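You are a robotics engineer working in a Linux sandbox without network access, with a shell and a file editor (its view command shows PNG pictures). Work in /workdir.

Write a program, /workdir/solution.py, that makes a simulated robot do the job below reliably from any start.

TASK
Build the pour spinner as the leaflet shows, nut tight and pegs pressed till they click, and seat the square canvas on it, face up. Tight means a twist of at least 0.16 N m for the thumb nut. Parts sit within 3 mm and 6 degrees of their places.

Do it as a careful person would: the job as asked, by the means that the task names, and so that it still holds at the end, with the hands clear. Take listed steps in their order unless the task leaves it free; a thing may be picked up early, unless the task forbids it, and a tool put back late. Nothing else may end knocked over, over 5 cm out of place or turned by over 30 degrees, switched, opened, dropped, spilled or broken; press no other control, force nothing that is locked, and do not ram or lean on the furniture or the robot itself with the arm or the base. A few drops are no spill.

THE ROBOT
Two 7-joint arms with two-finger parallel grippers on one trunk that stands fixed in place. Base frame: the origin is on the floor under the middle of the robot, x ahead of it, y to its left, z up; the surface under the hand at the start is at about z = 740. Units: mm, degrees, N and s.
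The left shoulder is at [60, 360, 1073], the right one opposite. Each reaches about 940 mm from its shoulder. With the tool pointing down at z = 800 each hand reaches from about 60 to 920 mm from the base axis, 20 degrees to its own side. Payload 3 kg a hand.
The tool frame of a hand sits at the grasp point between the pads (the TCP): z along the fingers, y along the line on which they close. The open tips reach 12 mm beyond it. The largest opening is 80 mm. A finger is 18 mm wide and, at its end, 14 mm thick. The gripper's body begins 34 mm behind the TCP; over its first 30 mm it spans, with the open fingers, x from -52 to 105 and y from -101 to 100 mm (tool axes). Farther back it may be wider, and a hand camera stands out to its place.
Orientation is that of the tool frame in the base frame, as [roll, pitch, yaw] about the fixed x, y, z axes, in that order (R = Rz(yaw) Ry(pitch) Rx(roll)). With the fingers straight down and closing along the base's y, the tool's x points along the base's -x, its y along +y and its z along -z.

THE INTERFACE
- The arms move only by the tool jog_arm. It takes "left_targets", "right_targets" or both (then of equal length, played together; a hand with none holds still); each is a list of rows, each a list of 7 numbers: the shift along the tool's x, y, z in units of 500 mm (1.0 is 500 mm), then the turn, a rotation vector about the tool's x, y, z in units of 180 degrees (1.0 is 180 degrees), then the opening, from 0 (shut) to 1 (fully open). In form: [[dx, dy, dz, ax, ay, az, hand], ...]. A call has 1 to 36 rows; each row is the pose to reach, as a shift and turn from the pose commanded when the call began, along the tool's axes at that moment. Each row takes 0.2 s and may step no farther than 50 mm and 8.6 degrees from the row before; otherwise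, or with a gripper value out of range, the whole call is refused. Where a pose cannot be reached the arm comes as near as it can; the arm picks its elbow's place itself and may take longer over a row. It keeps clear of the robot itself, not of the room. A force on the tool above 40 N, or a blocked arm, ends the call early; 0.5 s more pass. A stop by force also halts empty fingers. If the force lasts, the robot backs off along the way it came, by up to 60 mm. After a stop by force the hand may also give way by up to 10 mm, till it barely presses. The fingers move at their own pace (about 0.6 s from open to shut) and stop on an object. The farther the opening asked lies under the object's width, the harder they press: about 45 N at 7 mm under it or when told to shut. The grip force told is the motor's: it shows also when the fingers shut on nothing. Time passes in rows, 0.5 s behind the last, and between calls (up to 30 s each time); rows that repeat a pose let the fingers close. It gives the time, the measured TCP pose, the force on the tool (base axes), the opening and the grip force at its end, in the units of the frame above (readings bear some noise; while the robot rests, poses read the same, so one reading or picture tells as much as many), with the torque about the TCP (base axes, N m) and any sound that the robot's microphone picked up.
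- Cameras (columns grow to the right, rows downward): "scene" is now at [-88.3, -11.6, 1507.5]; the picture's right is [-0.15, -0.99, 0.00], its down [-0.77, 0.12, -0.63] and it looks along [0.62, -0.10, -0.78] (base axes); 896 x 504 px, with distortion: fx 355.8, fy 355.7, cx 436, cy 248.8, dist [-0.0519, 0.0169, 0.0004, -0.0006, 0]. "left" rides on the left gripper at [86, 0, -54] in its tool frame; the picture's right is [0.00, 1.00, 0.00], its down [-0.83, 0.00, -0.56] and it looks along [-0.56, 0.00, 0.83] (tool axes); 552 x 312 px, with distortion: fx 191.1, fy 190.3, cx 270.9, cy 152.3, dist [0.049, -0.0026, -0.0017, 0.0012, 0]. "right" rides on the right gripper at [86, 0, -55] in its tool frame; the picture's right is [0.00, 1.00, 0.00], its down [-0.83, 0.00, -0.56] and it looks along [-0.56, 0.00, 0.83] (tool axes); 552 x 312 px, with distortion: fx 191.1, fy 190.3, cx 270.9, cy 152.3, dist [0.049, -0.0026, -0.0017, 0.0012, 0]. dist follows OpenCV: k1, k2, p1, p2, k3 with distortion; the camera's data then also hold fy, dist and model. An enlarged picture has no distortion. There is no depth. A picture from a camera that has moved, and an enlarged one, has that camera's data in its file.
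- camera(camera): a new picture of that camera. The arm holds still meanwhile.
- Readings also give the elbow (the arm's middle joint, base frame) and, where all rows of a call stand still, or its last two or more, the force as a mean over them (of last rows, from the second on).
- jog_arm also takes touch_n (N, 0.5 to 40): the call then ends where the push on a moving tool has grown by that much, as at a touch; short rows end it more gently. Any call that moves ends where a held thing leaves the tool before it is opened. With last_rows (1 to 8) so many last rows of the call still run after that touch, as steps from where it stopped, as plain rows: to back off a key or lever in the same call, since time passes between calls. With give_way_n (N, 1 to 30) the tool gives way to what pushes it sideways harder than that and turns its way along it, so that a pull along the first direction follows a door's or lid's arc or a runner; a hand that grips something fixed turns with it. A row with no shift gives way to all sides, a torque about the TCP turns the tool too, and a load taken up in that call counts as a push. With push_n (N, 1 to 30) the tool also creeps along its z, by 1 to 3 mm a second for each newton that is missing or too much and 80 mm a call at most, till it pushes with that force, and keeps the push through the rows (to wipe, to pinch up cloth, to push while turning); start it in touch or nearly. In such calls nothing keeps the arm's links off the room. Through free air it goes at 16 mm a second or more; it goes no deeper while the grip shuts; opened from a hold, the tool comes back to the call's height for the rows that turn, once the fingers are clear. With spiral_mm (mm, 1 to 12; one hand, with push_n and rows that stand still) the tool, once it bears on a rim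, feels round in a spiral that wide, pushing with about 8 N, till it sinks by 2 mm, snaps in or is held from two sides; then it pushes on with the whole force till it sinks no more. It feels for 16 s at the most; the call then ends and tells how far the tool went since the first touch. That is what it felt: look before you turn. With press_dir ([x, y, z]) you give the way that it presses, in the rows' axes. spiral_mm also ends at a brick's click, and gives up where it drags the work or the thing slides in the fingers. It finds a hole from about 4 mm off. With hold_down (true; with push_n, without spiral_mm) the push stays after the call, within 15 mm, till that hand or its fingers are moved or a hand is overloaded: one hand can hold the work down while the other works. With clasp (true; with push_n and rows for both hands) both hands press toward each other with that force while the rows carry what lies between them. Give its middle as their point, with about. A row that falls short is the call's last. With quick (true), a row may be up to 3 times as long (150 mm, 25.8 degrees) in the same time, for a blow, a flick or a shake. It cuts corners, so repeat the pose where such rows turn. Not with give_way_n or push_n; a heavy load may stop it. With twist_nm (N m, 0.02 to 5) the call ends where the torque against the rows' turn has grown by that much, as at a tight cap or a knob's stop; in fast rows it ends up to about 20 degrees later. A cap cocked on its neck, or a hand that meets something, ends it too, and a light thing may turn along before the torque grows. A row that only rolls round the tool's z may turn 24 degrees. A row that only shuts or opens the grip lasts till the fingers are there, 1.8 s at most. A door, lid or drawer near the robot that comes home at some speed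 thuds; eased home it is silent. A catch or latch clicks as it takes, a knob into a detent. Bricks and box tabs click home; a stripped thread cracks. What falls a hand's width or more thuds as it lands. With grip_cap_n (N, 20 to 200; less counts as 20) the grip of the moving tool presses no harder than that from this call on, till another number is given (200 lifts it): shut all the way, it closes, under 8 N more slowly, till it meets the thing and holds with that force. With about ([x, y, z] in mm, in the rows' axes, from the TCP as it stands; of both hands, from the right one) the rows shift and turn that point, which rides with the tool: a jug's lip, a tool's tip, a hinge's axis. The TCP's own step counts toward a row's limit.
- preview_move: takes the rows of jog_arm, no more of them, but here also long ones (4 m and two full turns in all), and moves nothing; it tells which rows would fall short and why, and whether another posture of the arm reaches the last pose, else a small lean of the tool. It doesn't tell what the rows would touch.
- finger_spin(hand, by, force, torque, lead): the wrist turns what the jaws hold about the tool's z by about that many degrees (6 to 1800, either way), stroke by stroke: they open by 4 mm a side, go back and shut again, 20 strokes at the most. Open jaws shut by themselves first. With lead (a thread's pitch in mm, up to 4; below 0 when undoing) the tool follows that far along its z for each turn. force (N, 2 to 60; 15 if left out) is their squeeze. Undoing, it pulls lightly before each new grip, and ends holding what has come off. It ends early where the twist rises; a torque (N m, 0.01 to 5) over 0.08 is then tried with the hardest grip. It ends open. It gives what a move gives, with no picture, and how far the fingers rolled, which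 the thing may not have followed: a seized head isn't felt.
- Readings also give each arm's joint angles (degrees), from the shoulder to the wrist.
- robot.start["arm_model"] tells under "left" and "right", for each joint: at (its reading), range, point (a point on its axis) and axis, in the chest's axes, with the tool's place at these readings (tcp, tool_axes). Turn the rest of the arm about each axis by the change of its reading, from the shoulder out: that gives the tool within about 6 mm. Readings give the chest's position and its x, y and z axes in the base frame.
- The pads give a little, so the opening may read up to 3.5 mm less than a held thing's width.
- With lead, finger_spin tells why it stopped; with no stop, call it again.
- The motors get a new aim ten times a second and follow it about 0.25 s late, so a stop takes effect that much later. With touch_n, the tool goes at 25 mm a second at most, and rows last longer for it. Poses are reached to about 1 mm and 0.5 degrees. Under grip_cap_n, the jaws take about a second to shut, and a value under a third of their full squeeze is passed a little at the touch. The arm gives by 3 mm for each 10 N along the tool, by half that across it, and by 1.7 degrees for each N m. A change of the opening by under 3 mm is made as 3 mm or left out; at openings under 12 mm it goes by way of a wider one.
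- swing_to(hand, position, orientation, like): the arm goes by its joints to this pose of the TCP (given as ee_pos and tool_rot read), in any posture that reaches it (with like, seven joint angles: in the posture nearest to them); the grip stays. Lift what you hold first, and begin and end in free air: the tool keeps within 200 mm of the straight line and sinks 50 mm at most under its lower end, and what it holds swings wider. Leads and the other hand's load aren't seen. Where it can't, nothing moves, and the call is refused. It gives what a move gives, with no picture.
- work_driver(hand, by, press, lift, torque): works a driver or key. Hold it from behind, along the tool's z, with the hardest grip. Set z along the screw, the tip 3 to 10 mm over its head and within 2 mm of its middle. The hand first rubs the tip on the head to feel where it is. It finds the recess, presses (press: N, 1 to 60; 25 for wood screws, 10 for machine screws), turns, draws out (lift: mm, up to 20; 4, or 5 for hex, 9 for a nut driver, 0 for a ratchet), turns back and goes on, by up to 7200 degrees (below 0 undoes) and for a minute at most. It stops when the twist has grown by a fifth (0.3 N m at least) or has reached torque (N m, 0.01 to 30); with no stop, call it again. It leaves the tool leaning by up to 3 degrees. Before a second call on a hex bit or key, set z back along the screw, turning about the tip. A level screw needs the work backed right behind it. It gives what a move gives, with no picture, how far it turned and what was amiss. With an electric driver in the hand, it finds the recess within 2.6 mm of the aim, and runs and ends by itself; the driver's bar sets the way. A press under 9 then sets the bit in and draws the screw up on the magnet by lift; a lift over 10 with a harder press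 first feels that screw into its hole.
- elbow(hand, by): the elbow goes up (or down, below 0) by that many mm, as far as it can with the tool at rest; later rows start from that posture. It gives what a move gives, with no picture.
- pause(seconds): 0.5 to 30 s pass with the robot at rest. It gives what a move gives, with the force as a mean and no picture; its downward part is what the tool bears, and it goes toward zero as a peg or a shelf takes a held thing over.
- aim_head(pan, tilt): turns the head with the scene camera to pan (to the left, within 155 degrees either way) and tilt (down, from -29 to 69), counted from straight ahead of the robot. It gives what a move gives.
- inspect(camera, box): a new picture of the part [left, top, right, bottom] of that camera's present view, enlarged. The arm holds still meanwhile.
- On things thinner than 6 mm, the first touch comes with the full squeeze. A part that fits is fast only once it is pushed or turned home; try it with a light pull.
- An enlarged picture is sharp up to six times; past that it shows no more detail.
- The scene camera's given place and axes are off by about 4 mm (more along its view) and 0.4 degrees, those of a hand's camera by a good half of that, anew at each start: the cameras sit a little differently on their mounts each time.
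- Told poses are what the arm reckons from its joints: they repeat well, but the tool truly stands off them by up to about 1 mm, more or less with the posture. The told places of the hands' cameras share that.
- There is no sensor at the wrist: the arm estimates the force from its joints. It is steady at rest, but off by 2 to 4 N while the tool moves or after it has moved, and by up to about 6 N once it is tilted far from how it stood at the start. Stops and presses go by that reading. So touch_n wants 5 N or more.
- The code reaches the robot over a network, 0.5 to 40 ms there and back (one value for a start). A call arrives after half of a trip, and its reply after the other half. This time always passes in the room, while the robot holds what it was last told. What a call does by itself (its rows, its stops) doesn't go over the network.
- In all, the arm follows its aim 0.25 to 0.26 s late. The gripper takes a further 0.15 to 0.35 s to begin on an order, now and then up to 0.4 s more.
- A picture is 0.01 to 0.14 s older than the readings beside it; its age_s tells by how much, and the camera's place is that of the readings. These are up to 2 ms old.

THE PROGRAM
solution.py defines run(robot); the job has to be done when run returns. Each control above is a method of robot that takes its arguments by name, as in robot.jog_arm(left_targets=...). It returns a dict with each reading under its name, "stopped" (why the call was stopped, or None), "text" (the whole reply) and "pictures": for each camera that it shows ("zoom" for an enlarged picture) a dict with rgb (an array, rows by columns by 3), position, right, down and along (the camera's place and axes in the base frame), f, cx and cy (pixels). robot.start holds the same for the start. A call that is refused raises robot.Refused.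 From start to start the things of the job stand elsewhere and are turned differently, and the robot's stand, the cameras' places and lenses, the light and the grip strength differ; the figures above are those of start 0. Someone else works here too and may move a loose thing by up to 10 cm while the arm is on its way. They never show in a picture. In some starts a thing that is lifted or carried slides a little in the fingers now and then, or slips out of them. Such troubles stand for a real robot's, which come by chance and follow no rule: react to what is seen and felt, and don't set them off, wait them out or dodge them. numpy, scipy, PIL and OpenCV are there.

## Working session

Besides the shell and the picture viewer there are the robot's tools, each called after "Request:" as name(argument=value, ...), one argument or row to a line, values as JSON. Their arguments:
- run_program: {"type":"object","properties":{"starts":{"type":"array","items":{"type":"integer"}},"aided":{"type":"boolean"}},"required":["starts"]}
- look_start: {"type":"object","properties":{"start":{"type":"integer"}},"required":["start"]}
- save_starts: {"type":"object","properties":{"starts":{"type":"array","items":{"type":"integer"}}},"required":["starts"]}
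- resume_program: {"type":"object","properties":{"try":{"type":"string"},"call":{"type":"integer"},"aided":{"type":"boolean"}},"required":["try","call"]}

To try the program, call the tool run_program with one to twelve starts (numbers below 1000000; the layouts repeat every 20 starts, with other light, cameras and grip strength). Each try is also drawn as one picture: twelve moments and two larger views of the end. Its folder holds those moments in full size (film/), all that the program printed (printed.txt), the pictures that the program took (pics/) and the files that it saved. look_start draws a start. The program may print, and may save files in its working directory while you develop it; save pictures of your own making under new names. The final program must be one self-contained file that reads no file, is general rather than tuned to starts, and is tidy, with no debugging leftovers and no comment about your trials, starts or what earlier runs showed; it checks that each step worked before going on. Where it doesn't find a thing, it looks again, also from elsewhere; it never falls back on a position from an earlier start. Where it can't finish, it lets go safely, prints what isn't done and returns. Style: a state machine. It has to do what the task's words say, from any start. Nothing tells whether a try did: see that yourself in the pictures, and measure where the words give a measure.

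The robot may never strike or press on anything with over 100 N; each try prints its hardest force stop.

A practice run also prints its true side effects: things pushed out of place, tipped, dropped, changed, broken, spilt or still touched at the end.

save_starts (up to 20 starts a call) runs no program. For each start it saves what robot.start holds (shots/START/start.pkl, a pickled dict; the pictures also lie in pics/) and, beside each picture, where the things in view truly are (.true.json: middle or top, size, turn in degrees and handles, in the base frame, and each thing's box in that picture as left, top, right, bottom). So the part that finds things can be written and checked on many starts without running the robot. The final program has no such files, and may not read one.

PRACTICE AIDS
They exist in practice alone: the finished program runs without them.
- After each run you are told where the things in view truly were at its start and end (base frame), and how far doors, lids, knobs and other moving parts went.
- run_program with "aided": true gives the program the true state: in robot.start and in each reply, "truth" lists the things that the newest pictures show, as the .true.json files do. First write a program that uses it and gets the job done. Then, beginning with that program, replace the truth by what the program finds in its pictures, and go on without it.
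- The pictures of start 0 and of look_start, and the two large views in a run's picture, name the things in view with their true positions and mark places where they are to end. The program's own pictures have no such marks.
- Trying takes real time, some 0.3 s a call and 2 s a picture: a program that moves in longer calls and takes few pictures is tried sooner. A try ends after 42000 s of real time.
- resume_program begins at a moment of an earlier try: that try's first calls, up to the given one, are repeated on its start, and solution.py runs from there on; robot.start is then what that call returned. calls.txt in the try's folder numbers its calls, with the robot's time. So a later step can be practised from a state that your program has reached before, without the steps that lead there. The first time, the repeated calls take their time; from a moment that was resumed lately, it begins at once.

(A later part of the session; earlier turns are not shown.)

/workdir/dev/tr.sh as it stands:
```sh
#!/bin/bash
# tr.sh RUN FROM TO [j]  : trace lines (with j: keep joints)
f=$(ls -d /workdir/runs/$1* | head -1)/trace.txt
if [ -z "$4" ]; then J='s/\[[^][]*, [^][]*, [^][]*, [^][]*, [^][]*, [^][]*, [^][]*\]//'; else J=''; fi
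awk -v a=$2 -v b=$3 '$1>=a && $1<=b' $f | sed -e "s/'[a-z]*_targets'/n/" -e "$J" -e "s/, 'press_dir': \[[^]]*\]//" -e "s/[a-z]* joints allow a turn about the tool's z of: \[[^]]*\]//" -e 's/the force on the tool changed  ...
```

```bash
cd /workdir && cat src/70_job.py
```

```text
# ------------------------------------------------------------------ the job

PALM_DEPTH, SAME_GRASP = 34.0, 20.0
NUT_TORQUES = (0.27, 0.27, 0.27, 0.24, 0.22, 0.2, 0.2, 0.2)
GRIPPED_PRESS, FULL_PRESS, ROUND_SPIKE = 22, 33, 13.0
AIM_SPREAD = (0, 0, 0.4, -0.4, 0, 0.8, -0.8)
MOVES_PER_STEP, NO_HEADWAY = 120, "the step made no headway"


class State(Enum):
    SURVEY = auto()
    NEXT_STEP = auto()
    APPROACH = auto()
    GRASP = auto()
    SET_DOWN = auto()
    OFFER = auto()
    INSERT = auto()
    SCREW_DOWN = auto()
    PRESS_HOME = auto()
    LIFT_OFF = auto()
    LET_GO = auto()
    CHECK = auto()
    REFASTEN = auto()
    TAKE_CANVAS = auto()
    SEAT_CANVAS = auto()
    CHECK_CANVAS = auto()
    RECOVER = auto()
    REVIEW = auto()
    SEARCH = auto()
    EXAMINE = auto()
    MAKE_ROOM = auto()
    FINISH = auto()


class Builder(Worker):
    """The state machine. Each state is the method of the same name, and returns the state to go on with."""

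    def __init__(self, robot):
        super().__init__(robot)
        self.plan, self.trouble = None, NO_HEADWAY
        self.moves, self.misses, self.fastened = 0, 0, False
        self.shifted, self.clues, self.failed_grasps = [], [], []

    def run(self, state):
        """Whatever goes wrong in a state leads to the recovery. A step that takes too many moves ends the job."""
        while state is not State.FINISH and self.moves < MOVES_PER_STEP:
            self.moves += 1
            try:
                state = getattr(self, state.name.lower())()
            except Exception as trouble:
                self.trouble, state = trouble, State.RECOVER
        self.finish()

    # -------------------------------------------------------------- taking a part

    def survey(self):
        for arm in self.arms:
            arm.move(arm.aim.at_height(arm.parking.p[2]), arm.parking)
        for pan in (None, -25, 10):
            if pan is not None:
                self.robot.aim_head(pan=pan, tilt=48)
            seen = find_flat(self.head.look_wide(), "base", BENCH_GUESS)
            if seen.score > 0.7:
                break
        else:
            raise Trouble("the base is not to be seen")
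        views = self.overlook(seen.pose.p)
        self.bench = Bench(level(refine(SHAPES["base"], seen.pose, views[-1:], ROUND_ON_SUPPORT, reach=20).pose.p))
        base = level(self.measure_base())
        self.head.agree(level(seen.pose.p), base)
        self.bench = bench = Bench(base)
        self.park()
        views.insert(0, self.work_area())
        heights = carve_heights(views, bench.z)
        leaflet = refine(SHAPES["leaflet"], find_leaflet(heights, base).pose, views, ON_SUPPORT, reach=10).pose
        seen = best_fit(find_flat(view, "canvas", bench.z + REST_TOP) for view in views)
        if seen.score < 0.77:
            raise Trouble("the canvas is not to be seen")
        canvas = refine(SHAPES["canvas"], seen.pose, views, ON_SUPPORT, reach=6).pose
        bench.leaflet, bench.rest = Thing("leaflet", leaflet), Thing("rest", canvas.at_height(bench.z))
        bench.loose.append(Thing("canvas", canvas))
        self.take_stock(views)
        bench.set_clutter(heights)
        return State.NEXT_STEP

    def in_the_way(self):
        """Small parts that the finished cross would keep the hand from."""
        base = self.bench.base.pose.p
        cross = [Thing("blue arm", level(base + UP * SEATS["canvas"], yaw)) for yaw in (45, -45)]
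        return [part for part in self.bench.loose
                if part.kind in FASTENERS and part not in self.shifted and norm(part.middle - base) < 215
                and all(cost > 1 for cost, *_ in Planner(self.bench, part, self.fitter, cross).grasps())]

    def choose(self, part):
        """Plans a grasp. It favours the one that the hand hovers over, and shuns those that were tried in vain."""
        def dislike(grasp):
            elsewhere = max(grasp.raised(HOVER).gap(self.arm.aim)) > SAME_GRASP
            return 4 * elsewhere + 8 * sum(max(grasp.gap(tried)) < SAME_GRASP for tried in self.failed_grasps)

        shift = part.stray or part.kind != STEPS[self.step]
        return Planner(self.bench, part, self.fitter).plan(self.arms, shift, dislike)

    def next_step(self):
        if self.step == len(STEPS):
            return State.FINISH
        kind = STEPS[self.step]
        parts = (kind == "blue arm" and self.in_the_way()) or self.bench.stock(kind)
        if not parts:
            return State.SEARCH
        if kind == "canvas":
            self.part = parts[0]
            return State.TAKE_CANVAS

        def effort(part):
            plan = self.choose(part)
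            return (not part.stray, part.pose.tilt > 4, plan.cost) if plan else (math.inf,)

        self.part = min(parts, key=effort)
        return State.APPROACH

    def approach(self):
        """Hovers over the part and looks at it again, for it may have been moved."""
        part = self.part
        self.plan = first = self.choose(part)
        if first is None:
            return State.MAKE_ROOM if part.stray else self.doubt(part)
        self.use(first.arm)
        self.travel(first.grasp.backed(first.tuck).raised(HOVER), first.width + JAW_PLAY)
        if part.stray:
            return State.GRASP
        view = self.look_at(part.corners, 18)
        view.cover.add(shape_of(self.bench.stock("canvas")), Pose(), edges=False)
        pose, hits = self.locate(part, view), colour_hits(view, part.kind, part.pose)
        if len(hits) < len(part.shape.cloud) / 3 or (pose is None and hits.mean() > 0.4):
            return self.doubt(part)
        if pose is None:
            self.empty_places.append(part.middle)
            return State.SEARCH
        part.pose = pose
        self.plan = self.choose(part)
        if self.plan and self.plan.arm is self.arm and max(self.plan.grasp.gap(first.grasp)) < SAME_GRASP:
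            return State.GRASP
        self.failed_grasps.append(first.grasp)
        return State.APPROACH

    def grasp(self):
        arm, part, grasp, width = self.arm, self.part, self.plan.grasp, self.plan.width
        entry = grasp.backed(self.plan.tuck)
        self.failed_grasps.append(grasp)
        arm.opening = min(width + JAW_PLAY, WIDE_OPEN)
        arm.move(entry.raised(HOVER), entry.raised(32), step=15)
        if arm.feel(entry, grasp, step=3 if part.stray else 5, force=8) > 3 + 2 * part.stray:
            raise Trouble("the fingers met something on their way down")
        arm.grip(*((width / 3, width + 8) if part.stray else (width - 5, width + 3)))
        self.failed_grasps.pop()
        self.grip, self.fastened = Pose(arm.pose.p, grasp.R).inv() @ part.pose, False
        if not part.stray:
            self.withdraw()
        elif not self.ease_up(HOVER, self.plan.tuck):
            raise Trouble(f"the {part.kind} is caught")
        return State.OFFER if self.plan.release is None else State.SET_DOWN

    def set_down(self):
        """Sets the held part down in the open, as upright as can be, or lays the canvas back on its rest."""
        arm, part, bench = self.arm, self.part, self.bench
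        if part.kind == "canvas":
            self.lay_canvas(edges_of(bench.rest.pose.raised(REST_TOP)), bench.rest.corners, bench.terrain(part))
            return State.NEXT_STEP
        _, release = Planner(bench, part, self.fitter).release(arm, arm.joints, arm.aim, self.grip, round(arm.width))
        if release is None:
            raise Trouble("there is no room to set the part down")
        self.travel(release.raised(26))
        arm.feel(release, step=3)
        part.pose, part.stray = arm.pose @ self.grip, False
        arm.open(round(arm.width) + 2 * JAW_PLAY, rows=3)
        if part.pose.tilt < 35:
            part.pose = level(part.pose.p, part.pose.yaw).at_height(bench.z)
        self.withdraw()
        self.shifted.append(part)
        return State.NEXT_STEP if part.corners[:, 2].min() < bench.z + 10 else State.SEARCH

    # -------------------------------------------------------------- fitting it

    @property
    def pin_top(self):
        return SEATS["peg"] + STUD_HEIGHT if self.part.kind == "peg" else SPINDLE_TOP

    def offer(self):
        """Holds the part over its pin, and measures both."""
        kind, taken = self.part.kind, self.grip
        if kind in ("peg", *ARMS):
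            self.seat = self.free_seats(kind)[0]
            self.travel(self.holding_at(self.pin_top + 22) @ Pose((0, 45 * (kind == "blue arm"), 0)))
            self.look_at_cross()
        self.seat = self.free_seats(kind)[0]
        self.travel(self.holding_at(self.pin_top + 22))
        held = (self.arm.pose @ self.grip)(self.part.shape.corners.clip(-35, 35))
        view = self.arm.look_at(np.vstack([held, self.seat.at_height(self.bench.z + SPINDLE_SHOULDER).p]), 14)
        if not self.measure_grip(view) or taken.gap(self.grip)[1] > (4 if kind in FASTENERS else 12):
            return State.SET_DOWN
        if kind in FASTENERS and not self.measure_pin(view) and kind == "peg":
            return self.missed()
        return State.INSERT

    def missed(self):
        self.misses += 1
        if self.misses % 4 == 0:
            raise Trouble(f"the {self.part.kind} does not find its pin")
        return State.OFFER

    def insert(self):
        """Leads the part onto its pin. The palm keeps the ring from being led home; it slides the last bit."""
        arm, kind = self.arm, self.part.kind
        aside = Pose((AIM_SPREAD[self.misses % len(AIM_SPREAD)], 0, 0))
        arm.home_in(self.holding_at(self.pin_top + 1.2) @ aside, self.grip.p, 0.25 if kind in FASTENERS else 0.45)
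        arm.heard = ""
        depth = max(SEATS[kind] - 1, SPINDLE_TOP + 2.5 - PALM_DEPTH - self.grip.p[2])
        self.lower_to(depth)
        if kind == "peg":
            return State.PRESS_HOME
        entered = SPINDLE_TOP - 2 if kind == "nut" else depth + 3.5
        for radius in (2.5, 2.5, 3.5, 2.5):
            if self.height_held() > entered:
                arm.rub(radius)
                self.lower_to(depth)
        if self.height_held() > entered:
            return State.LIFT_OFF
        return State.SCREW_DOWN if kind == "nut" else State.LET_GO

    def screw_down(self):
        """The nut is tight when the twist rises at the thread's end. An earlier rise has to come twice in a row."""
        turned, rose_before = 0.0, False
        for torque in NUT_TORQUES:
            rolled, rose = self.arm.spin(1800, force=15, torque=torque)
            turned += rolled
            if self.height_held() < SEATS["nut"] - 6:
                break
            if rose and (rose_before or turned > THREAD_DEGREES):
                self.fastened = True
                return State.LET_GO
            rose_before = rose
        raise Trouble("the nut did not come tight")

    def press_home(self):
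        """Pushes the peg till it is heard to snap in. The cross tips a little, and the hand leans with it."""
        arm, axis, start = self.arm, self.bench.base.pose.p, self.arm.aim
        lean = turn(2.0 * unit(np.cross(UP, self.seat.p - axis)))
        limit = GRIPPED_PRESS if arm.held_width else FULL_PRESS
        arm.jog([start.turned(lean, self.seat.p).raised(-3)] * 2)
        for _ in range(14):
            snapped = "snap" in arm.heard
            arm.jog([arm.aim.raised(-depth) for depth in (1, 2, 2.5 + 1.5 * snapped)])
            beside_hole = arm.force[2] > 9 and self.height_held() > SEATS["peg"] + 0.7
            if snapped or beside_hole or arm.stopped or norm(arm.force) > limit:
                break
        arm.follow([start], 3)
        self.fastened = "snap" in arm.heard
        if not self.fastened:
            return State.LIFT_OFF if beside_hole and arm.held_width else State.LET_GO
        arm.follow([self.holding_at(SEATS["peg"])], 2)
        self.swing(-wrap(bearing(self.seat.p - axis) - 45, 90))
        return State.LET_GO

    def lift_off(self):
        """Takes the part back up, to aim anew. One that holds on to its pin is left there."""
        self.arm.jog([self.arm.aim.raised(3)])
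        if not self.ease_up(self.pin_top + 8 - self.height_held()):
            self.arm.jog([self.arm.aim.raised(-4)])
            return State.LET_GO
        self.arm.settle()
        return self.missed()

    def let_go(self):
        self.part.pose = self.arm.pose @ self.grip
        self.arm.open(WIDTHS[self.part.kind] + JAW_PLAY)
        self.withdraw(self.bench.z + 135 - self.arm.aim.p[2])
        self.arm.settle()
        return State.CHECK

    def check(self):
        """Looks whether the part sits on its pin, and how high. The spinner may have swung meanwhile."""
        part, axis = self.part, self.bench.base.pose.p
        seat = level(self.seat.p, part.pose.yaw)
        view = self.look_at(seat(part.shape.corners), 12)
        guesses = [seat.turned(turn(UP * swung), axis).raised(rise)
                   for rise, swung in product(range(0, 16, 3), (0, -2, 2, -4, 4, -6, 6))]
        fit = refine_any(part.shape, guesses, [view], ON_PIN, enough=0.7)
        if part.kind == "peg" and fit.score > 0.5:
            self.follow_swing(wrap(bearing(fit.pose.p - axis) - bearing(seat.p - axis)))
        offset = fit.pose.p - self.seat.p
        if fit.score < 0.5 or norm(offset[:2]) > 4 or colour_share([view], part.kind, fit.pose) < 0.5:
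            raise Trouble(f"the {part.kind} does not sit on its pin")
        part.pose, home = level(fit.pose.p, fit.pose.yaw), offset[2] < 3
        if part.kind in FASTENERS and not (home and self.fastened):
            return State.REFASTEN
        if not home:
            part.stray = True
            return State.APPROACH
        part.pose = level(self.seat.p, fit.pose.yaw)
        return self.step_done()

    def refasten(self):
        """Returns to a part that is on its pin but not fast: round the nut, or onto the shoulder of the peg."""
        arm, is_nut, height = self.arm, self.part.kind == "nut", self.part.pose.p[2] - self.bench.z
        self.seat = level(self.part.pose.p, self.seat.yaw).at_height(self.seat.p[2])
        self.grip = Pose(UP * (FINGERTIP + (2 if is_nut else PEG_BODY)), fingers_down(0)).inv()
        self.travel(self.holding_at(height + 25), WIDTHS["nut"] + JAW_PLAY if is_nut else ROUND_SPIKE)
        arm.home_in(self.holding_at(height + 14), self.grip.p, 0.45)
        arm.heard = ""
        self.lower_to(height if is_nut else SEATS["peg"] - 1)
        if is_nut and self.fastened:
            arm.spin(-720, force=30)
        return State.SCREW_DOWN if is_nut else State.PRESS_HOME

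    def step_done(self):
        self.bench.loose.remove(self.part)
        self.bench.fitted.append(self.part)
        self.step, self.moves, self.misses, self.fastened = self.step + 1, 0, 0, False
        self.empty_places, self.failed_grasps, self.trouble = [], [], NO_HEADWAY
        return State.NEXT_STEP

    # -------------------------------------------------------------- the canvas

    def take_canvas(self):
        """A canvas that has strayed from its rest is laid back on it first, so that the cross can be seen."""
        arm, bench, canvas = self.fitter, self.bench, self.part
        self.use(arm)
        if not canvas.stray:
            self.measure_spinner()
            if abs(wrap(self.drift(), 90)) > 5:
                self.turn_cross(-wrap(self.drift(), 90))
                return State.TAKE_CANVAS
            self.measure_canvas(canvas)
        options = [Scoop(cost + abs(along - 9) / 5 + flip / 15 + 4 * slant, frame, edge_hold(along, flip), slant)
                   for cost, frame in edges_of(canvas.pose)
                   for along, flip, slant in product((9, -9, 22, -22, 36, -36, 62, -62), (0, 180), (0, 0.8))]
        support = canvas if canvas.stray else bench.rest
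        self.plan = way = plan_scoop(arm, options, support.corners, bench.terrain(canvas))
        off_centre = not canvas.stray and norm((canvas.pose.p - bench.rest.pose.p)[:2]) > 12
        if way is None or (way.cost > DETOUR_COST and off_centre and canvas not in self.shifted):
            return State.MAKE_ROOM
        self.travel(way.beside.raised(30), WIDE_OPEN)
        if not canvas.stray:
            self.calibrate_head()
        if arm.feel(way.beside, way.under, step=5, force=10) > 3 or arm.feel(way.pinch, step=5, force=12) > 3:
            raise Trouble("the hand met something at the canvas")
        arm.jog([arm.aim] * 8, np.linspace(WIDE_OPEN, CANVAS_THICKNESS + 2, 8))
        arm.grip(CANVAS_THICKNESS - 5, CANVAS_THICKNESS + 3)
        self.grip = way.hold.inv()
        if canvas.corners[:, 2].min() < bench.z + REST_TOP - 8:
            arm.feel(arm.aim.backed(30), step=5, force=10)
        self.withdraw(30)
        return State.SET_DOWN if canvas.stray or abs(way.hold.p[1]) > 40 else State.SEAT_CANVAS

    def lay_canvas(self, places, support, terrain):
        """Lays the canvas down, far side first, in the handiest of several poses, or else back where it was."""
        arm, canvas, hold = self.arm, self.part, self.plan.hold
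        way = plan_scoop(arm, [Scoop(cost, frame, hold) for cost, frame in places], support, terrain) or self.plan
        tipped = way.pinch @ hold.inv()
        self.travel(tipped.raised(22) @ self.grip.inv())
        canvas.pose = arm.pose @ self.grip
        views = [arm.look_wide(), self.head.look_at(canvas.corners, 25)]
        guesses = [arm.pose @ Pose(UP * out, turn((0, twist, 0))) @ self.grip
                   for twist, out in product((0, -4, 4, -8, 8, -14, 14), (4, 10))]
        fit = refine_any(canvas.shape, guesses, views, (9, 1.5, 9, 2, 9, 1), axes=arm.pose.R, reach=6)
        self.grip = arm.pose.inv() @ fit.pose
        pinch = tipped @ self.grip.inv()
        arm.move(pinch.raised(13), step=8)
        arm.settle()
        arm.feel(pinch.raised(11), pinch, step=2, force=5)
        arm.open(WIDE_OPEN, rows=10)
        canvas.pose, canvas.stray = way.canvas, False
        arm.feel(way.under, way.beside, step=5, force=10)
        self.withdraw(40)

    def seat_canvas(self):
        self.seat = self.free_seats("canvas")[0]
        pegs = shape_of(thing for thing in self.bench.fitted if thing.kind == "peg")
        self.lay_canvas([(0, self.seat)], pegs.corners, self.bench.ground(self.part))
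        return State.CHECK_CANVAS

    def check_canvas(self):
        """The canvas lies low enough only with all four pegs in the corners of its frame."""
        self.measure_canvas(self.part)
        offset = self.part.pose.p - self.seat.p
        if abs(offset[2]) < 2.5 and norm(offset) < 6 and self.part.pose.tilt < 2.5:
            return self.step_done()
        self.part.stray = True
        return State.TAKE_CANVAS

    # -------------------------------------------------------------- setbacks and the end

    def free_hand(self):
        """Opens the hand and draws it back along its fingers, if there is room for that, then up."""
        arm = self.arm
        at_canvas = isinstance(self.plan, Scoop) and arm.aim.tilt < 170
        arm.open(WIDE_OPEN if at_canvas else round(arm.width) + 4 + JAW_PLAY * bool(arm.held_width))
        arm.settle()
        if self.bench.terrain(self.part).lift(arm.aim.backed(33)(hand_cloud(round(arm.width))), 0) < 3:
            arm.feel(arm.aim.backed(33), step=5, force=12)
        self.withdraw(max(0.0, self.bench.z + 135 - arm.aim.p[2]))

    def recover(self):
        if self.bench is None or self.bench.rest is None:
            return State.SURVEY
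        if self.arm.held_width and self.ease_up(20):
            self.set_down()
        else:
            self.free_hand()
        return State.REVIEW

    def review(self):
        """After a setback, neither the spinner nor the part need be where they were."""
        if STEPS[self.step:] == ("canvas",):
            self.bench.loose.clear()
            return State.SEARCH
        self.measure_spinner()
        return self.doubt(self.part) if self.part in self.bench.loose and self.bench.rides(self.part) else State.SEARCH

    def doubt(self, part):
        self.bench.loose.remove(part)
        self.clues = [part]
        return State.EXAMINE

    def search(self):
        """Looks with the head, then with both hands, and at last for a part's colour and in the hidden corners."""
        bench, base = self.bench, self.bench.base.pose.p
        self.withdraw(max(0.0, bench.z + 220 - self.arm.aim.p[2]))
        self.park()
        views = [self.work_area()]
        self.take_stock(views)
        if self.missing():
            views += self.overlook(base)
            self.take_stock(views)
        if not self.missing():
            return State.NEXT_STEP
        kind = self.missing()[0]
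        bulk = Bulk(views, kind, max(shades(kind)[:2]), bench.lookalikes(kind), base + AREA_START, base + AREA_END, 6)
        nooks = [self.free_seats(kind)[0].p] + [base + 70 * heading(yaw) + UP * 20 for yaw in range(0, 360, 90)]
        nooks += [bench.rest.pose(80 * heading(yaw) + UP * 12) for yaw in range(0, 360, 60)]
        self.clues = [Thing(kind, Pose(place - SHAPES[kind].middle))
                      for place in bulk.clumps(bench.vacant)[:4] + nooks if self.worth_a_look(place)]
        if self.clues:
            return State.EXAMINE
        self.trouble = f"a {kind} is not to be found"
        self.moves += MOVES_PER_STEP // 3
        self.empty_places.clear()
        return State.NEXT_STEP

    def examine(self):
        """Looks from all sides at a place where a part may lie askew."""
        bench, clue = self.bench, self.clues.pop(0)
        views = self.look_round(clue.middle, clue.shape.radius)
        kind, fit = clue.kind, views and self.identify(clue, views)
        if not views or fit.score < (0.5 if kind in GREY_KINDS else 0.42):
            self.empty_places.append(clue.middle)
            return State.EXAMINE if self.clues else State.SEARCH
        self.part = part = Thing(kind, fit.pose, stray=True)
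        bench.loose.append(part)
        if kind in ("ring", "canvas") and part.pose.tilt > 90:
            part.pose = part.pose.turned(turn(180 * part.pose.R[:, 0]), part.middle)
        for seat in self.free_seats(kind) if kind == STEPS[self.step] else []:
            if norm((part.pose.p - seat.p)[:2]) < 4 and abs(part.pose.p[2] - seat.p[2]) < 15 and part.pose.tilt < 8:
                return self.check_again(seat)
        if kind == "canvas":
            part.stray = part.pose.tilt > 2 or abs(part.pose.p[2] - bench.z - REST_TOP) > 3
            for view in views:
                view.cover = shape_of([part])
            with suppress(Trouble):
                self.measure_cross(views)
        return State.NEXT_STEP

    def check_again(self, seat):
        self.seat = seat
        if self.part.kind == "canvas":
            return State.CHECK_CANVAS
        self.use(self.fitter)
        self.travel(Pose(seat.p, fingers_down(seat.yaw)).at_height(self.bench.z + 135))
        return State.CHECK

    def pushes(self):
        """What to push, by which bearings and lengths, to free the part. A canvas over it goes aside first."""
        part, rest = self.part, self.bench.rest.pose
        home = (rest.p - part.middle) * (1, 1, 0)
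        if part.kind == "canvas":
            yield part, bearing(home) + vec(0, -20, 20), [norm(home)]
            return
        for canvas in self.bench.stock("canvas"):
            way = rest.R[:, 1] * np.sign(home @ rest.R[:, 1])
            length = REST_HALF_WIDTH - 10 - (canvas.pose.p - rest.p) @ way
            if length > 6 and np.abs(canvas.pose.inv()(part.middle)).max() < CANVAS_HALF + 25:
                yield canvas, [bearing(way)], [length]
        yield part, rest.yaw + np.arange(0, 360, 22.5), (50, 110)

    def make_room(self):
        """For a part that the hand cannot get round: turns the cross, or pushes the part or the canvas away."""
        bench, offset = self.bench, self.part.middle - self.bench.base.pose.p
        if bench.cross and norm(offset[:2]) < 150:
            angle = wrap(bearing(offset) - bench.cross[0].pose.yaw - 45, 90)
            if abs(angle) > 8 and offset[2] < SEATS["blue arm"]:
                self.turn_cross(angle)
                return State.NEXT_STEP
        for thing, yaws, lengths in self.pushes():
            if stroke := Planner(bench, thing, self.fitter).stroke(self.arms, yaws, lengths):
                self.push(thing, stroke)
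                if thing is not self.part:
                    self.measure_canvas(thing)
                return self.doubt(self.part)
        self.trouble = f"the hand cannot get at a {self.part.kind}"
        self.shifted.append(self.part)
        self.moves += MOVES_PER_STEP // 4
        return State.SEARCH if self.part.kind == STEPS[self.step] else State.NEXT_STEP

    def finish(self):
        if self.step < len(STEPS):
            print(f"Not fitted: {', '.join(STEPS[self.step:])}. Last trouble: {self.trouble}.")
        for last_move in (self.put_back, self.lower_and_open, self.park) if self.bench else ():
            with suppress(Trouble, self.robot.Refused):
                last_move()

    def put_back(self):
        if self.arm.held_width:
            self.recover()

    def lower_and_open(self):
        if self.arm.held_width:
            self.arm.feel(self.arm.aim.at_height(self.bench.z))
            self.free_hand()


def run(robot):
    Builder(robot).run(State.SURVEY)
```

```bash
cd /workdir && sh dev/tr.sh 033_start52 280 350 | cut -c1-260
```

```text
280 573.7 jog r {n: 9} [438.3,31.2,809.0] [-179.6,0.0,-179.9] [0.0,-0.3,-0.1] 35.1 0.1 
281 574.7 pause r {seconds: 0.5} [438.4,31.1,808.9] [-179.6,-0.1,-179.9] [-0.1,-0.5,0.0] 35.1 0.1 
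282 None inspect r {camera: right,box: [191,116,350,206]} 
283 576.7 jog r {n: 3} [440.6,30.6,786.3] [179.9,0.1,-179.9] [-1.5,-0.3,0.0] 35.1 0.0 
284 578.8 jog r {n: 8,touch_n: 8} [440.5,30.2,754.4] [179.9,0.1,-179.9] [-0.4,0.3,0.7] 35.1 0.1 
285 579.9 jog r {n: 1} [440.4,30.2,754.3] [179.9,0.1,-179.9] [-0.4,0.5,0.5] 22.6 36.1 
286 581.0 jog r {n: 3} [440.4,30.2,809.1] [179.9,0.1,-179.9] [0.1,0.0,-0.1] 22.6 36.2 
287 584.6 jog r {n: 15} [597.4,-204.3,853.8] [179.9,0.1,-135.0] [-1.4,0.1,0.1] 22.6 36.6 
288 585.6 pause r {seconds: 0.5} [597.3,-204.1,853.7] [179.9,0.1,-135.1] [-1.6,0.3,0.2] 22.6 36.2 
289 None inspect r {camera: right,box: [77,91,468,312]} 
290 589.3 jog r {n: 3} [597.3,-204.1,853.7] [179.9,0.1,-135.1] [-1.5,0.3,0.1] 22.6 36.1 
291 590.3 pause r {seconds: 0.5} [597.4,-204.1,853.7] [179.9,0.1,-135.1] [-1.4,0.3,0.3] 22.6 36.0 
292 None inspect r {camera: right,box: [142,144,401,290]} 
293 591.8 jog r {n: 2} [598.7,-204.0,840.4] [179.9,0.1,-135.1] [-1.2,-0.5,-0.4] 22.6 35.6 
294 594.1 jog r {n: 9} [597.7,-203.7,833.8] [179.9,0.1,-135.1] [-0.3,-0.2,-0.5] 22.6 35.9 
295 595.9 jog r {n: 5,touch_n: 6} [598.2,-204.6,825.6] [179.9,0.1,-135.1] [-2.2,-0.5,1.4] 22.6 35.7 | stopped in row 5 (right hand): TOUCH
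296 596.8 jog r {n: 2} [597.6,-205.3,824.5] [-179.9,1.8,-135.1] [-3.2,-2.1,4.7] 22.6 36.1 
297 598.0 jog r {n: 3} [597.6,-205.2,822.7] [-179.9,1.7,-135.1] [-2.9,-4.0,9.3] 22.6 36.1 
298 599.1 jog r {n: 3} [597.5,-205.7,821.5] [-179.8,1.8,-135.1] [-3.5,-4.3,12.2] 22.6 35.9 
299 600.2 jog r {n: 3} [597.6,-205.3,820.6] [-179.8,1.9,-135.2] [-4.5,-4.4,15.5] 22.6 36.2 
300 601.3 jog r {n: 3} [598.1,-204.9,819.3] [-179.7,2.0,-135.2] [-5.2,-4.2,18.1] 22.6 36.1 
301 602.4 jog r {n: 3} [598.4,-205.0,818.7] [-179.7,2.1,-135.1] [-4.9,-4.2,21.0] 22.6 36.1 
302 603.5 jog r {n: 3} [598.9,-205.4,816.5] [-179.7,2.2,-135.1] [-4.7,-3.4,20.3] 22.6 36.5 
303 604.6 jog r {n: 3} [598.8,-205.3,816.0] [-179.6,2.4,-135.2] [-6.8,-4.9,26.5] 22.6 36.3 
304 606.5 jog r {n: 7} [598.0,-203.6,824.6] [179.9,-0.2,-135.0] [-0.8,-0.3,-2.4] 22.6 36.3 
305 607.7 jog r {n: 1} [598.0,-203.6,824.5] [179.9,-0.2,-134.9] [-1.0,-0.3,-2.3] 34.7 0.0 
306 608.8 jog r {n: 3} [597.7,-203.7,874.6] [179.9,-0.2,-135.0] [0.3,-0.5,-0.6] 34.7 0.1 
307 609.8 pause r {seconds: 0.5} [597.8,-203.6,874.5] [179.9,-0.2,-134.9] [0.1,-0.3,-0.3] 34.7 0.0 
308 None inspect r {camera: right,box: [205,125,337,199]} 
309 611.5 jog r {n: 3} [596.6,-204.1,868.0] [179.9,-0.2,-134.9] [2.4,0.4,-2.2] 12.9 0.1 
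310 612.5 pause r {seconds: 0.5} [597.0,-204.0,867.7] [179.9,-0.2,-134.9] [0.4,-0.6,-0.8] 12.9 0.1 
311 613.2 jog r {n: 1} [596.7,-203.9,862.3] [-179.7,0.0,-134.9] [-1.3,-0.3,-2.2] 12.9 0.1 
312 615.5 jog r {n: 9} [596.8,-204.4,855.9] [-179.6,0.0,-134.9] [0.8,0.6,-0.2] 12.9 0.0 
313 617.4 jog r {n: 7,touch_n: 6} [597.0,-204.1,839.7] [-179.6,0.0,-134.9] [-0.2,-1.4,0.8] 12.9 0.1 
314 618.3 jog r {n: 2} [596.4,-205.2,837.2] [-179.6,2.1,-134.9] [-1.6,0.5,0.2] 12.9 0.1 
315 619.4 jog r {n: 3} [596.4,-205.4,835.9] [-179.6,2.1,-134.9] [-2.9,0.9,4.0] 12.9 0.0 
316 620.5 jog r {n: 3} [596.5,-205.8,834.4] [-179.5,2.1,-134.8] [-3.3,-1.3,8.5] 12.9 0.1 
317 621.7 jog r {n: 3} [596.6,-205.9,834.0] [-179.4,2.0,-134.9] [-3.6,-3.3,12.0] 12.9 0.0 
318 622.8 jog r {n: 3} [596.5,-206.2,833.6] [-179.4,2.1,-135.0] [-4.7,-4.3,15.1] 12.9 0.1 
319 623.9 jog r {n: 3} [596.7,-206.5,832.3] [-179.3,2.1,-134.9] [-5.8,-6.6,18.6] 12.9 0.0 | heard: snap
320 625.0 jog r {n: 3} [597.2,-206.8,831.8] [-179.3,2.3,-134.9] [-7.8,-7.8,24.9] 12.9 0.0 
321 626.9 jog r {n: 7} [596.8,-204.7,839.6] [-179.6,0.3,-135.2] [-1.3,1.3,-0.1] 12.9 0.0 
322 627.6 jog r {n: 1} [596.8,-204.7,839.7] [-179.6,0.3,-135.2] [-1.5,1.0,-0.1] 12.9 0.1 
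323 628.3 jog r {n: 1} [596.8,-204.7,839.7] [-179.6,0.3,-135.2] [-1.6,1.1,0.0] 12.9 0.1 
324 629.5 jog r {n: 1} [596.8,-204.6,840.0] [-179.8,0.2,-135.2] [0.7,1.3,-0.9] 34.7 0.0 
325 630.4 jog r {n: 2} [596.4,-204.2,874.3] [-179.9,0.2,-135.2] [-1.4,-0.4,0.8] 34.7 0.2 
326 631.4 pause r {seconds: 0.5} [596.5,-204.2,874.3] [-179.9,0.2,-135.2] [-1.3,-0.3,1.2] 34.7 0.0 
327 None inspect r {camera: right,box: [204,126,336,200]} 
328 633.1 jog r {n: 3} [601.6,-209.5,868.6] [-179.9,0.2,-131.2] [-0.8,-1.1,-0.3] 12.9 0.0 
329 634.1 pause r {seconds: 0.5} [601.5,-209.4,868.8] [-179.8,0.2,-131.3] [-0.7,-1.1,-0.1] 12.9 0.2 
330 634.9 jog r {n: 1} [601.5,-208.9,863.5] [-179.9,0.1,-130.8] [-0.5,-1.0,-0.9] 12.9 0.1 
331 637.2 jog r {n: 9} [601.5,-208.7,858.5] [-179.8,0.2,-130.8] [-1.7,1.2,-1.0] 12.9 0.1 
332 639.3 jog r {n: 8,touch_n: 6} [601.9,-209.1,839.0] [-179.8,0.2,-130.8] [-1.2,0.7,0.6] 12.9 0.0 
333 640.2 jog r {n: 2} [600.4,-210.0,836.3] [-180.0,1.7,-130.8] [-0.3,0.2,-0.3] 12.9 0.1 
334 641.3 jog r {n: 3} [600.5,-209.6,834.6] [-179.9,1.7,-130.8] [-0.7,-1.1,1.5] 12.9 0.1 
335 642.4 jog r {n: 3} [600.6,-210.0,833.9] [-179.9,1.8,-130.7] [-2.2,-2.0,7.2] 12.9 0.3 
336 643.5 jog r {n: 3} [600.8,-210.3,833.1] [-179.9,1.8,-130.6] [-3.3,-2.4,12.0] 12.9 0.4 
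337 644.7 jog r {n: 3} [600.8,-210.4,832.7] [-179.8,1.9,-130.8] [-6.2,-4.7,16.5] 12.9 0.3 
338 645.8 jog r {n: 3} [601.1,-210.7,832.3] [-179.7,2.0,-130.7] [-7.9,-5.9,21.2] 12.9 0.2 
339 646.9 jog r {n: 3} [601.6,-211.2,832.0] [-179.7,2.1,-130.7] [-8.9,-6.7,25.1] 12.9 0.5 
340 648.0 jog r {n: 3} [602.0,-211.8,831.8] [-179.5,2.2,-130.7] [-9.2,-8.1,32.2] 12.9 0.3 
341 649.9 jog r {n: 7} [601.1,-208.9,838.9] [-179.8,0.1,-130.9] [-0.4,-0.6,0.3] 12.9 0.1 
342 651.0 jog r {n: 1} [601.1,-209.0,838.9] [-179.8,0.1,-130.9] [-0.6,-0.7,-0.1] 34.7 0.0 
343 652.0 jog r {n: 2} [600.7,-209.0,875.1] [-179.8,0.1,-130.9] [0.4,-0.7,0.6] 34.7 0.0 
344 653.0 pause r {seconds: 0.5} [600.9,-208.7,875.2] [-179.8,0.1,-130.9] [-0.3,-0.5,1.0] 34.7 0.0 
345 None inspect r {camera: right,box: [205,125,336,199]} 
346 654.6 jog r {n: 3} [600.5,-205.0,867.0] [179.9,-0.1,-132.7] [-1.4,-1.6,0.0] 12.9 0.2 
347 655.6 pause r {seconds: 0.5} [600.4,-205.5,866.7] [179.9,-0.1,-132.7] [-1.4,-1.6,-0.2] 12.9 0.1 
348 656.4 jog r {n: 1} [600.6,-205.6,861.9] [179.9,-0.1,-133.3] [-0.2,0.8,0.1] 12.9 0.1 
349 658.7 jog r {n: 9} [600.6,-205.8,856.1] [179.9,-0.1,-133.2] [-0.6,-0.9,-1.2] 12.9 0.0 
350 660.6 jog r {n: 7,touch_n: 6} [600.8,-206.0,839.1] [179.9,-0.1,-133.2] [-0.3,0.1,0.2] 12.9 0.1 
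```

```bash
cd /workdir && cat src/50_arm.py; cat dev/tr.sh dev/lg.sh dev/pp.py
```

```text
# ------------------------------------------------------------------ the robot

WIDE_OPEN = 80.0


class Trouble(Exception):
    """A step did not work out."""


class Eye:
    """A camera. It learns the bench's colour from its first wide picture."""

    def __init__(self, robot, name):
        self.robot, self.name = robot, name
        self.lens = robot.start["pictures"][name]
        self.bench_tint = None

    def look_wide(self):
        self.lens = self.robot.camera(camera=self.name)["pictures"][self.name]
        view = self.view_of(self.lens)
        if self.bench_tint is None:
            tints, shown = view.plan(view.tint, plan_grid(BENCH_GUESS)[25:125, 70:270])
            self.bench_tint = view.bench_tint = np.median(tints[shown], axis=0)
        return view

    def look_at(self, points, margin):
        box = View(self.lens, self.camera).box(points, margin)
        return self.view_of(self.robot.inspect(camera=self.name, box=box)["pictures"]["zoom"])


class Head(Eye):
    def __init__(self, robot):
        super().__init__(robot, "scene")
        self.correction = Pose()

    @property
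    def camera(self):
        return self.correction @ camera_pose(self.lens)

    def view_of(self, picture):
        return View(picture, self.correction @ camera_pose(picture), self.bench_tint)

    def agree(self, seen, known):
        """Corrects the camera's place by a thing whose pose a hand has measured."""
        self.correction = known @ seen.inv() @ self.correction


class Arm(Eye):
    """One arm with its gripper and camera. Its aim is the pose last commanded, its pose the one measured."""

    def __init__(self, robot, name):
        super().__init__(robot, name)
        chest = Pose(robot.start["chest position"], turn(turn_of(np.transpose(robot.start["chest axes"]))))
        self.chain = Chain(robot.start["arm_model"][name], chest)
        self.held_width, self.heard = None, ""
        self.read(robot.start)
        self.aim, self.opening = self.pose, WIDE_OPEN
        self.mount = self.pose.inv() @ camera_pose(self.lens)
        self.calibrated = False
        self.parking = Pose(self.chain.shoulder * (1, 1.4, 1) + (330, 0, 0), fingers_down(0))

    def read(self, reply):
        position, angles, force, joints, self.width = (
            reply[f"{self.name}_{key}"] for key in ("ee_pos", "tool_rot", "ft_force", "joint angles", "width"))
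        self.pose = Pose(position, Rotation.from_euler("xyz", angles, degrees=True).as_matrix())
        self.force, self.joints = vec(*force), vec(*joints)
        self.stopped, self.fell_short = reply["stopped"], "out of reach" in reply["text"]
        self.heard += reply["text"]

    def command(self, control, **arguments):
        """Runs one of the robot's own routines on this arm."""
        reply = getattr(self.robot, control)(hand=self.name, **arguments)
        self.read(reply)
        self.aim = self.pose
        return reply

    def jog(self, poses, openings=None, **options):
        openings = [self.opening] * len(poses) if openings is None else openings
        steps = [self.aim.inv() @ pose for pose in poses]
        rows = [[float(value) for value in (*step.p / 500, *turn_of(step.R) / 180, opening / WIDE_OPEN)]
                for step, opening in zip(steps, openings)]
        self.read(self.robot.jog_arm(**{f"{self.name}_targets": rows}, **options))
        self.aim = self.pose if self.stopped or self.fell_short else poses[-1]
        self.opening = openings[-1]
        if self.held_width and (self.width < max(self.held_width - 8, 2) or "left the tool" in (self.stopped or "")):
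            self.held_width = None
            raise Trouble("the part slipped out of the fingers")

    def follow(self, path, step, swing=8.0, **options):
        """Goes straight through poses, step mm or swing degrees a row, till the end or a stop."""
        poses = [self.aim]
        for pose in path:
            last = poses[-1]
            distance, angle = last.gap(pose)
            count = max(1, math.ceil(max(distance / step, angle / swing)))
            poses += [last.toward(pose, k / count) for k in range(1, count + 1)]
        batch = []
        for pose, following in zip(poses[1:], poses[2:] + [None]):
            batch.append(pose)
            if following is None or len(batch) == 36 or self.aim.gap(following)[1] > 120:
                self.jog(batch, **options)
                batch = []
                if self.stopped:
                    break

    def move(self, *path, step=40.0):
        self.follow(path, step)
        if self.stopped or self.pose.gap(path[-1])[0] > 10:
            raise Trouble(f"the {self.name} arm did not get through: {self.stopped or 'out of reach'}")

    def feel(self, *path, step=3.0, force=6):
        """Moves gently till it touches something. Tells how far from the end that was."""
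        self.follow(path, step, swing=2.0, touch_n=force)
        return self.pose.gap(path[-1])[0]

    def home_in(self, pose, point, tolerance):
        """Comes straight down onto a pose. The joints stick, so a miss at a point of the tool takes a new approach."""
        aim = pose
        self.move(aim.raised(6), step=10)
        for _ in range(4):
            self.jog([aim.raised(rise) for rise in (6, 6, 5, 4, 3, 2, 1, 0, 0)])
            miss = (pose(point) - self.pose(point)) * (1, 1, 0)
            if norm(miss) < tolerance:
                break
            aim = aim.shifted(0.8 * miss)

    def rub(self, radius):
        """Bears lightly on a rim and circles outward, so that the held part catches in its hole."""
        start = self.aim.raised(-1.5)
        spiral = [start.shifted(radius * share * heading(1200 * share)) for share in np.linspace(0, 1, 36)]
        self.jog(spiral, touch_n=22)
        self.jog([Pose(self.pose.p, start.R)])

    def spin(self, degrees, **options):
        """Turns a nut stroke by stroke, and comes back with open fingers.

        Tells how far the fingers rolled, and whether the twist stopped them.
        """
        start, wrist, self.held_width = self.pose, self.joints[6], None
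        reply = self.command("finger_spin", by=degrees, lead=math.copysign(THREAD_PITCH, degrees), **options)
        self.opening = round(self.width)
        if self.stopped and "twist" not in self.stopped:
            raise Trouble(f"the nut cannot be turned: {self.stopped}")
        axis = self.chain.forward(self.joints)[2][6]
        self.move(*(self.aim.turned(turn(axis * angle)) for angle in np.linspace(0, wrist - self.joints[6], 5)))
        self.move(start.at_height(min(self.aim.p[2], start.p[2])))
        return reply["fingers rolled"], bool(reply["stopped"])

    def grip(self, narrowest, widest):
        self.jog([self.aim], [0])
        if not narrowest < self.width < widest:
            raise Trouble("the fingers did not close on the part")
        self.held_width = self.width

    def open(self, opening, rows=1):
        openings = np.linspace(min(self.width, opening), opening, rows + 1)[1:].clip(0, WIDE_OPEN)
        self.held_width = None
        self.jog([self.aim] * rows, openings)

    def settle(self):
        """Comes to rest in free air, where the measured pose tells what is commanded."""
        self.read(self.robot.pause(seconds=0.5))
        distance, angle = self.aim.gap(self.pose)
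        self.aim = self.aim.toward(self.pose, 1.0 if distance > 1.5 or angle > 0.6 else 0.6)

    def straighten(self):
        """High over the bench: returns to the arm's natural posture if it has drifted from it."""
        natural = self.chain.follow(self.chain.zero, self.aim)
        if natural and np.abs(natural[-1] - self.joints).max() > 25:
            self.command("swing_to", position=self.aim.p.tolist(), like=natural[-1].tolist(),
                         orientation=Rotation.from_matrix(self.aim.R).as_euler("xyz", degrees=True).tolist())

    @property
    def camera(self):
        return self.pose @ self.mount

    def view_of(self, picture):
        self.pose = Pose(self.pose.p, camera_pose(picture).R @ self.mount.R.T)
        fingers = Shape()
        for box in finger_boxes(self.width):
            fingers.block(*box, edges="")
        return View(picture, self.camera, self.bench_tint, Shape().add(fingers, self.pose))

    def calibrate(self):
        """Corrects the camera's place on the hand by where it sees the finger pads."""
        pads = pads_shape(self.width)
        view = View(self.look_at(self.pose(pads.points), 10).picture, self.mount)
        fit = refine_any(pads, map(Pose, product((0, -5, 5), repeat=3)), [view], UNTURNED, enough=0.9)
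        if fit.score > 0.8:
            self.mount, self.calibrated = fit.pose.inv() @ self.mount, True

#!/bin/bash
# tr.sh RUN FROM TO [j]  : trace lines (with j: keep joints)
f=$(ls -d /workdir/runs/$1* | head -1)/trace.txt
if [ -z "$4" ]; then J='s/\[[^][]*, [^][]*, [^][]*, [^][]*, [^][]*, [^][]*, [^][]*\]//'; else J=''; fi
awk -v a=$2 -v b=$3 '$1>=a && $1<=b' $f | sed -e "s/'[a-z]*_targets'/n/" -e "$J" -e "s/, 'press_dir': \[[^]]*\]//" -e "s/[a-z]* joints allow a turn about the tool's z of: \[[^]]*\]//" -e 's/the force on the tool changed by as much as was asked.*/TOUCH/' -e "s/'//g" -e 's/, /,/g' -e 's/jog_arm/jog/' -e 's/  */ /g' | cut -c1-${W:-330}
#!/bin/bash
# lg.sh RUN A B [width]
awk -F'[][]' -v a=$2 -v b=$3 '$2>=a && $2<=b' /workdir/runs/$1*/dev.txt | sed -E 's/ +/ /g; s/([0-9]\.[0-9])[0-9] /\1 /g' | grep -v -E "^\[[0-9]+\] (find_parts [a-z ]+ $|choose|refine find_parts)" | cut -c1-${4:-130}
# pp.py RUN... : peg press table
import sys,glob,re,pickle,numpy as np
for run in sys.argv[1:]:
  for d in sorted(glob.glob(f'/workdir/runs/{run}*')):
    L=open(d+'/dev.txt').read().split('\n'); T={int(l.split()[0]):l for l in open(d+'/trace.txt')}
    out=[]
    for i,l in enumerate(L):
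        m=re.match(r'\[(\d+)\] == press_home',l)
        if not m: continue
        n=int(m[1]); e=next((int(re.match(r'\[(\d+)',x)[1]) for x in L[i+1:] if '==' in x),n)
        lo=re.search(r"lower_to ([\d.]+) off",L[i-1]); h0=float(lo[1]) if lo else 68
        pin=(["s=0"]+[x for x in L[:i] if "measure_pin" in x])[-1]; ps=re.search(r's=([\d.]+)',pin)[1]
        def g(k):
            a=re.findall(r'\[([-\d., ]+)\]',T[k]); return [np.array(eval(x)) for x in a[:3]]
        z0=g(n)[0][2]; sn=[k for k in range(n,e+1) if 'snap' in T[k]]
        p=g(n)[0]
        if sn: k=sn[0]; out.append(f'{h0:.0f}>S{g(k-1)[2][2]:.0f}/{g(k)[2][2]:.0f}N@{h0+g(k)[0][2]-z0:.1f}')
        else:
            k=max(range(n,e+1),key=lambda k:g(k)[2][2]); out.append(f'{h0:.0f}>x#{n}:{g(k)[2][2]:.0f}N@{h0+g(k)[0][2]-z0:.1f}(pin{ps})')
    print(d.split('/')[-1],' '.join(out))
```

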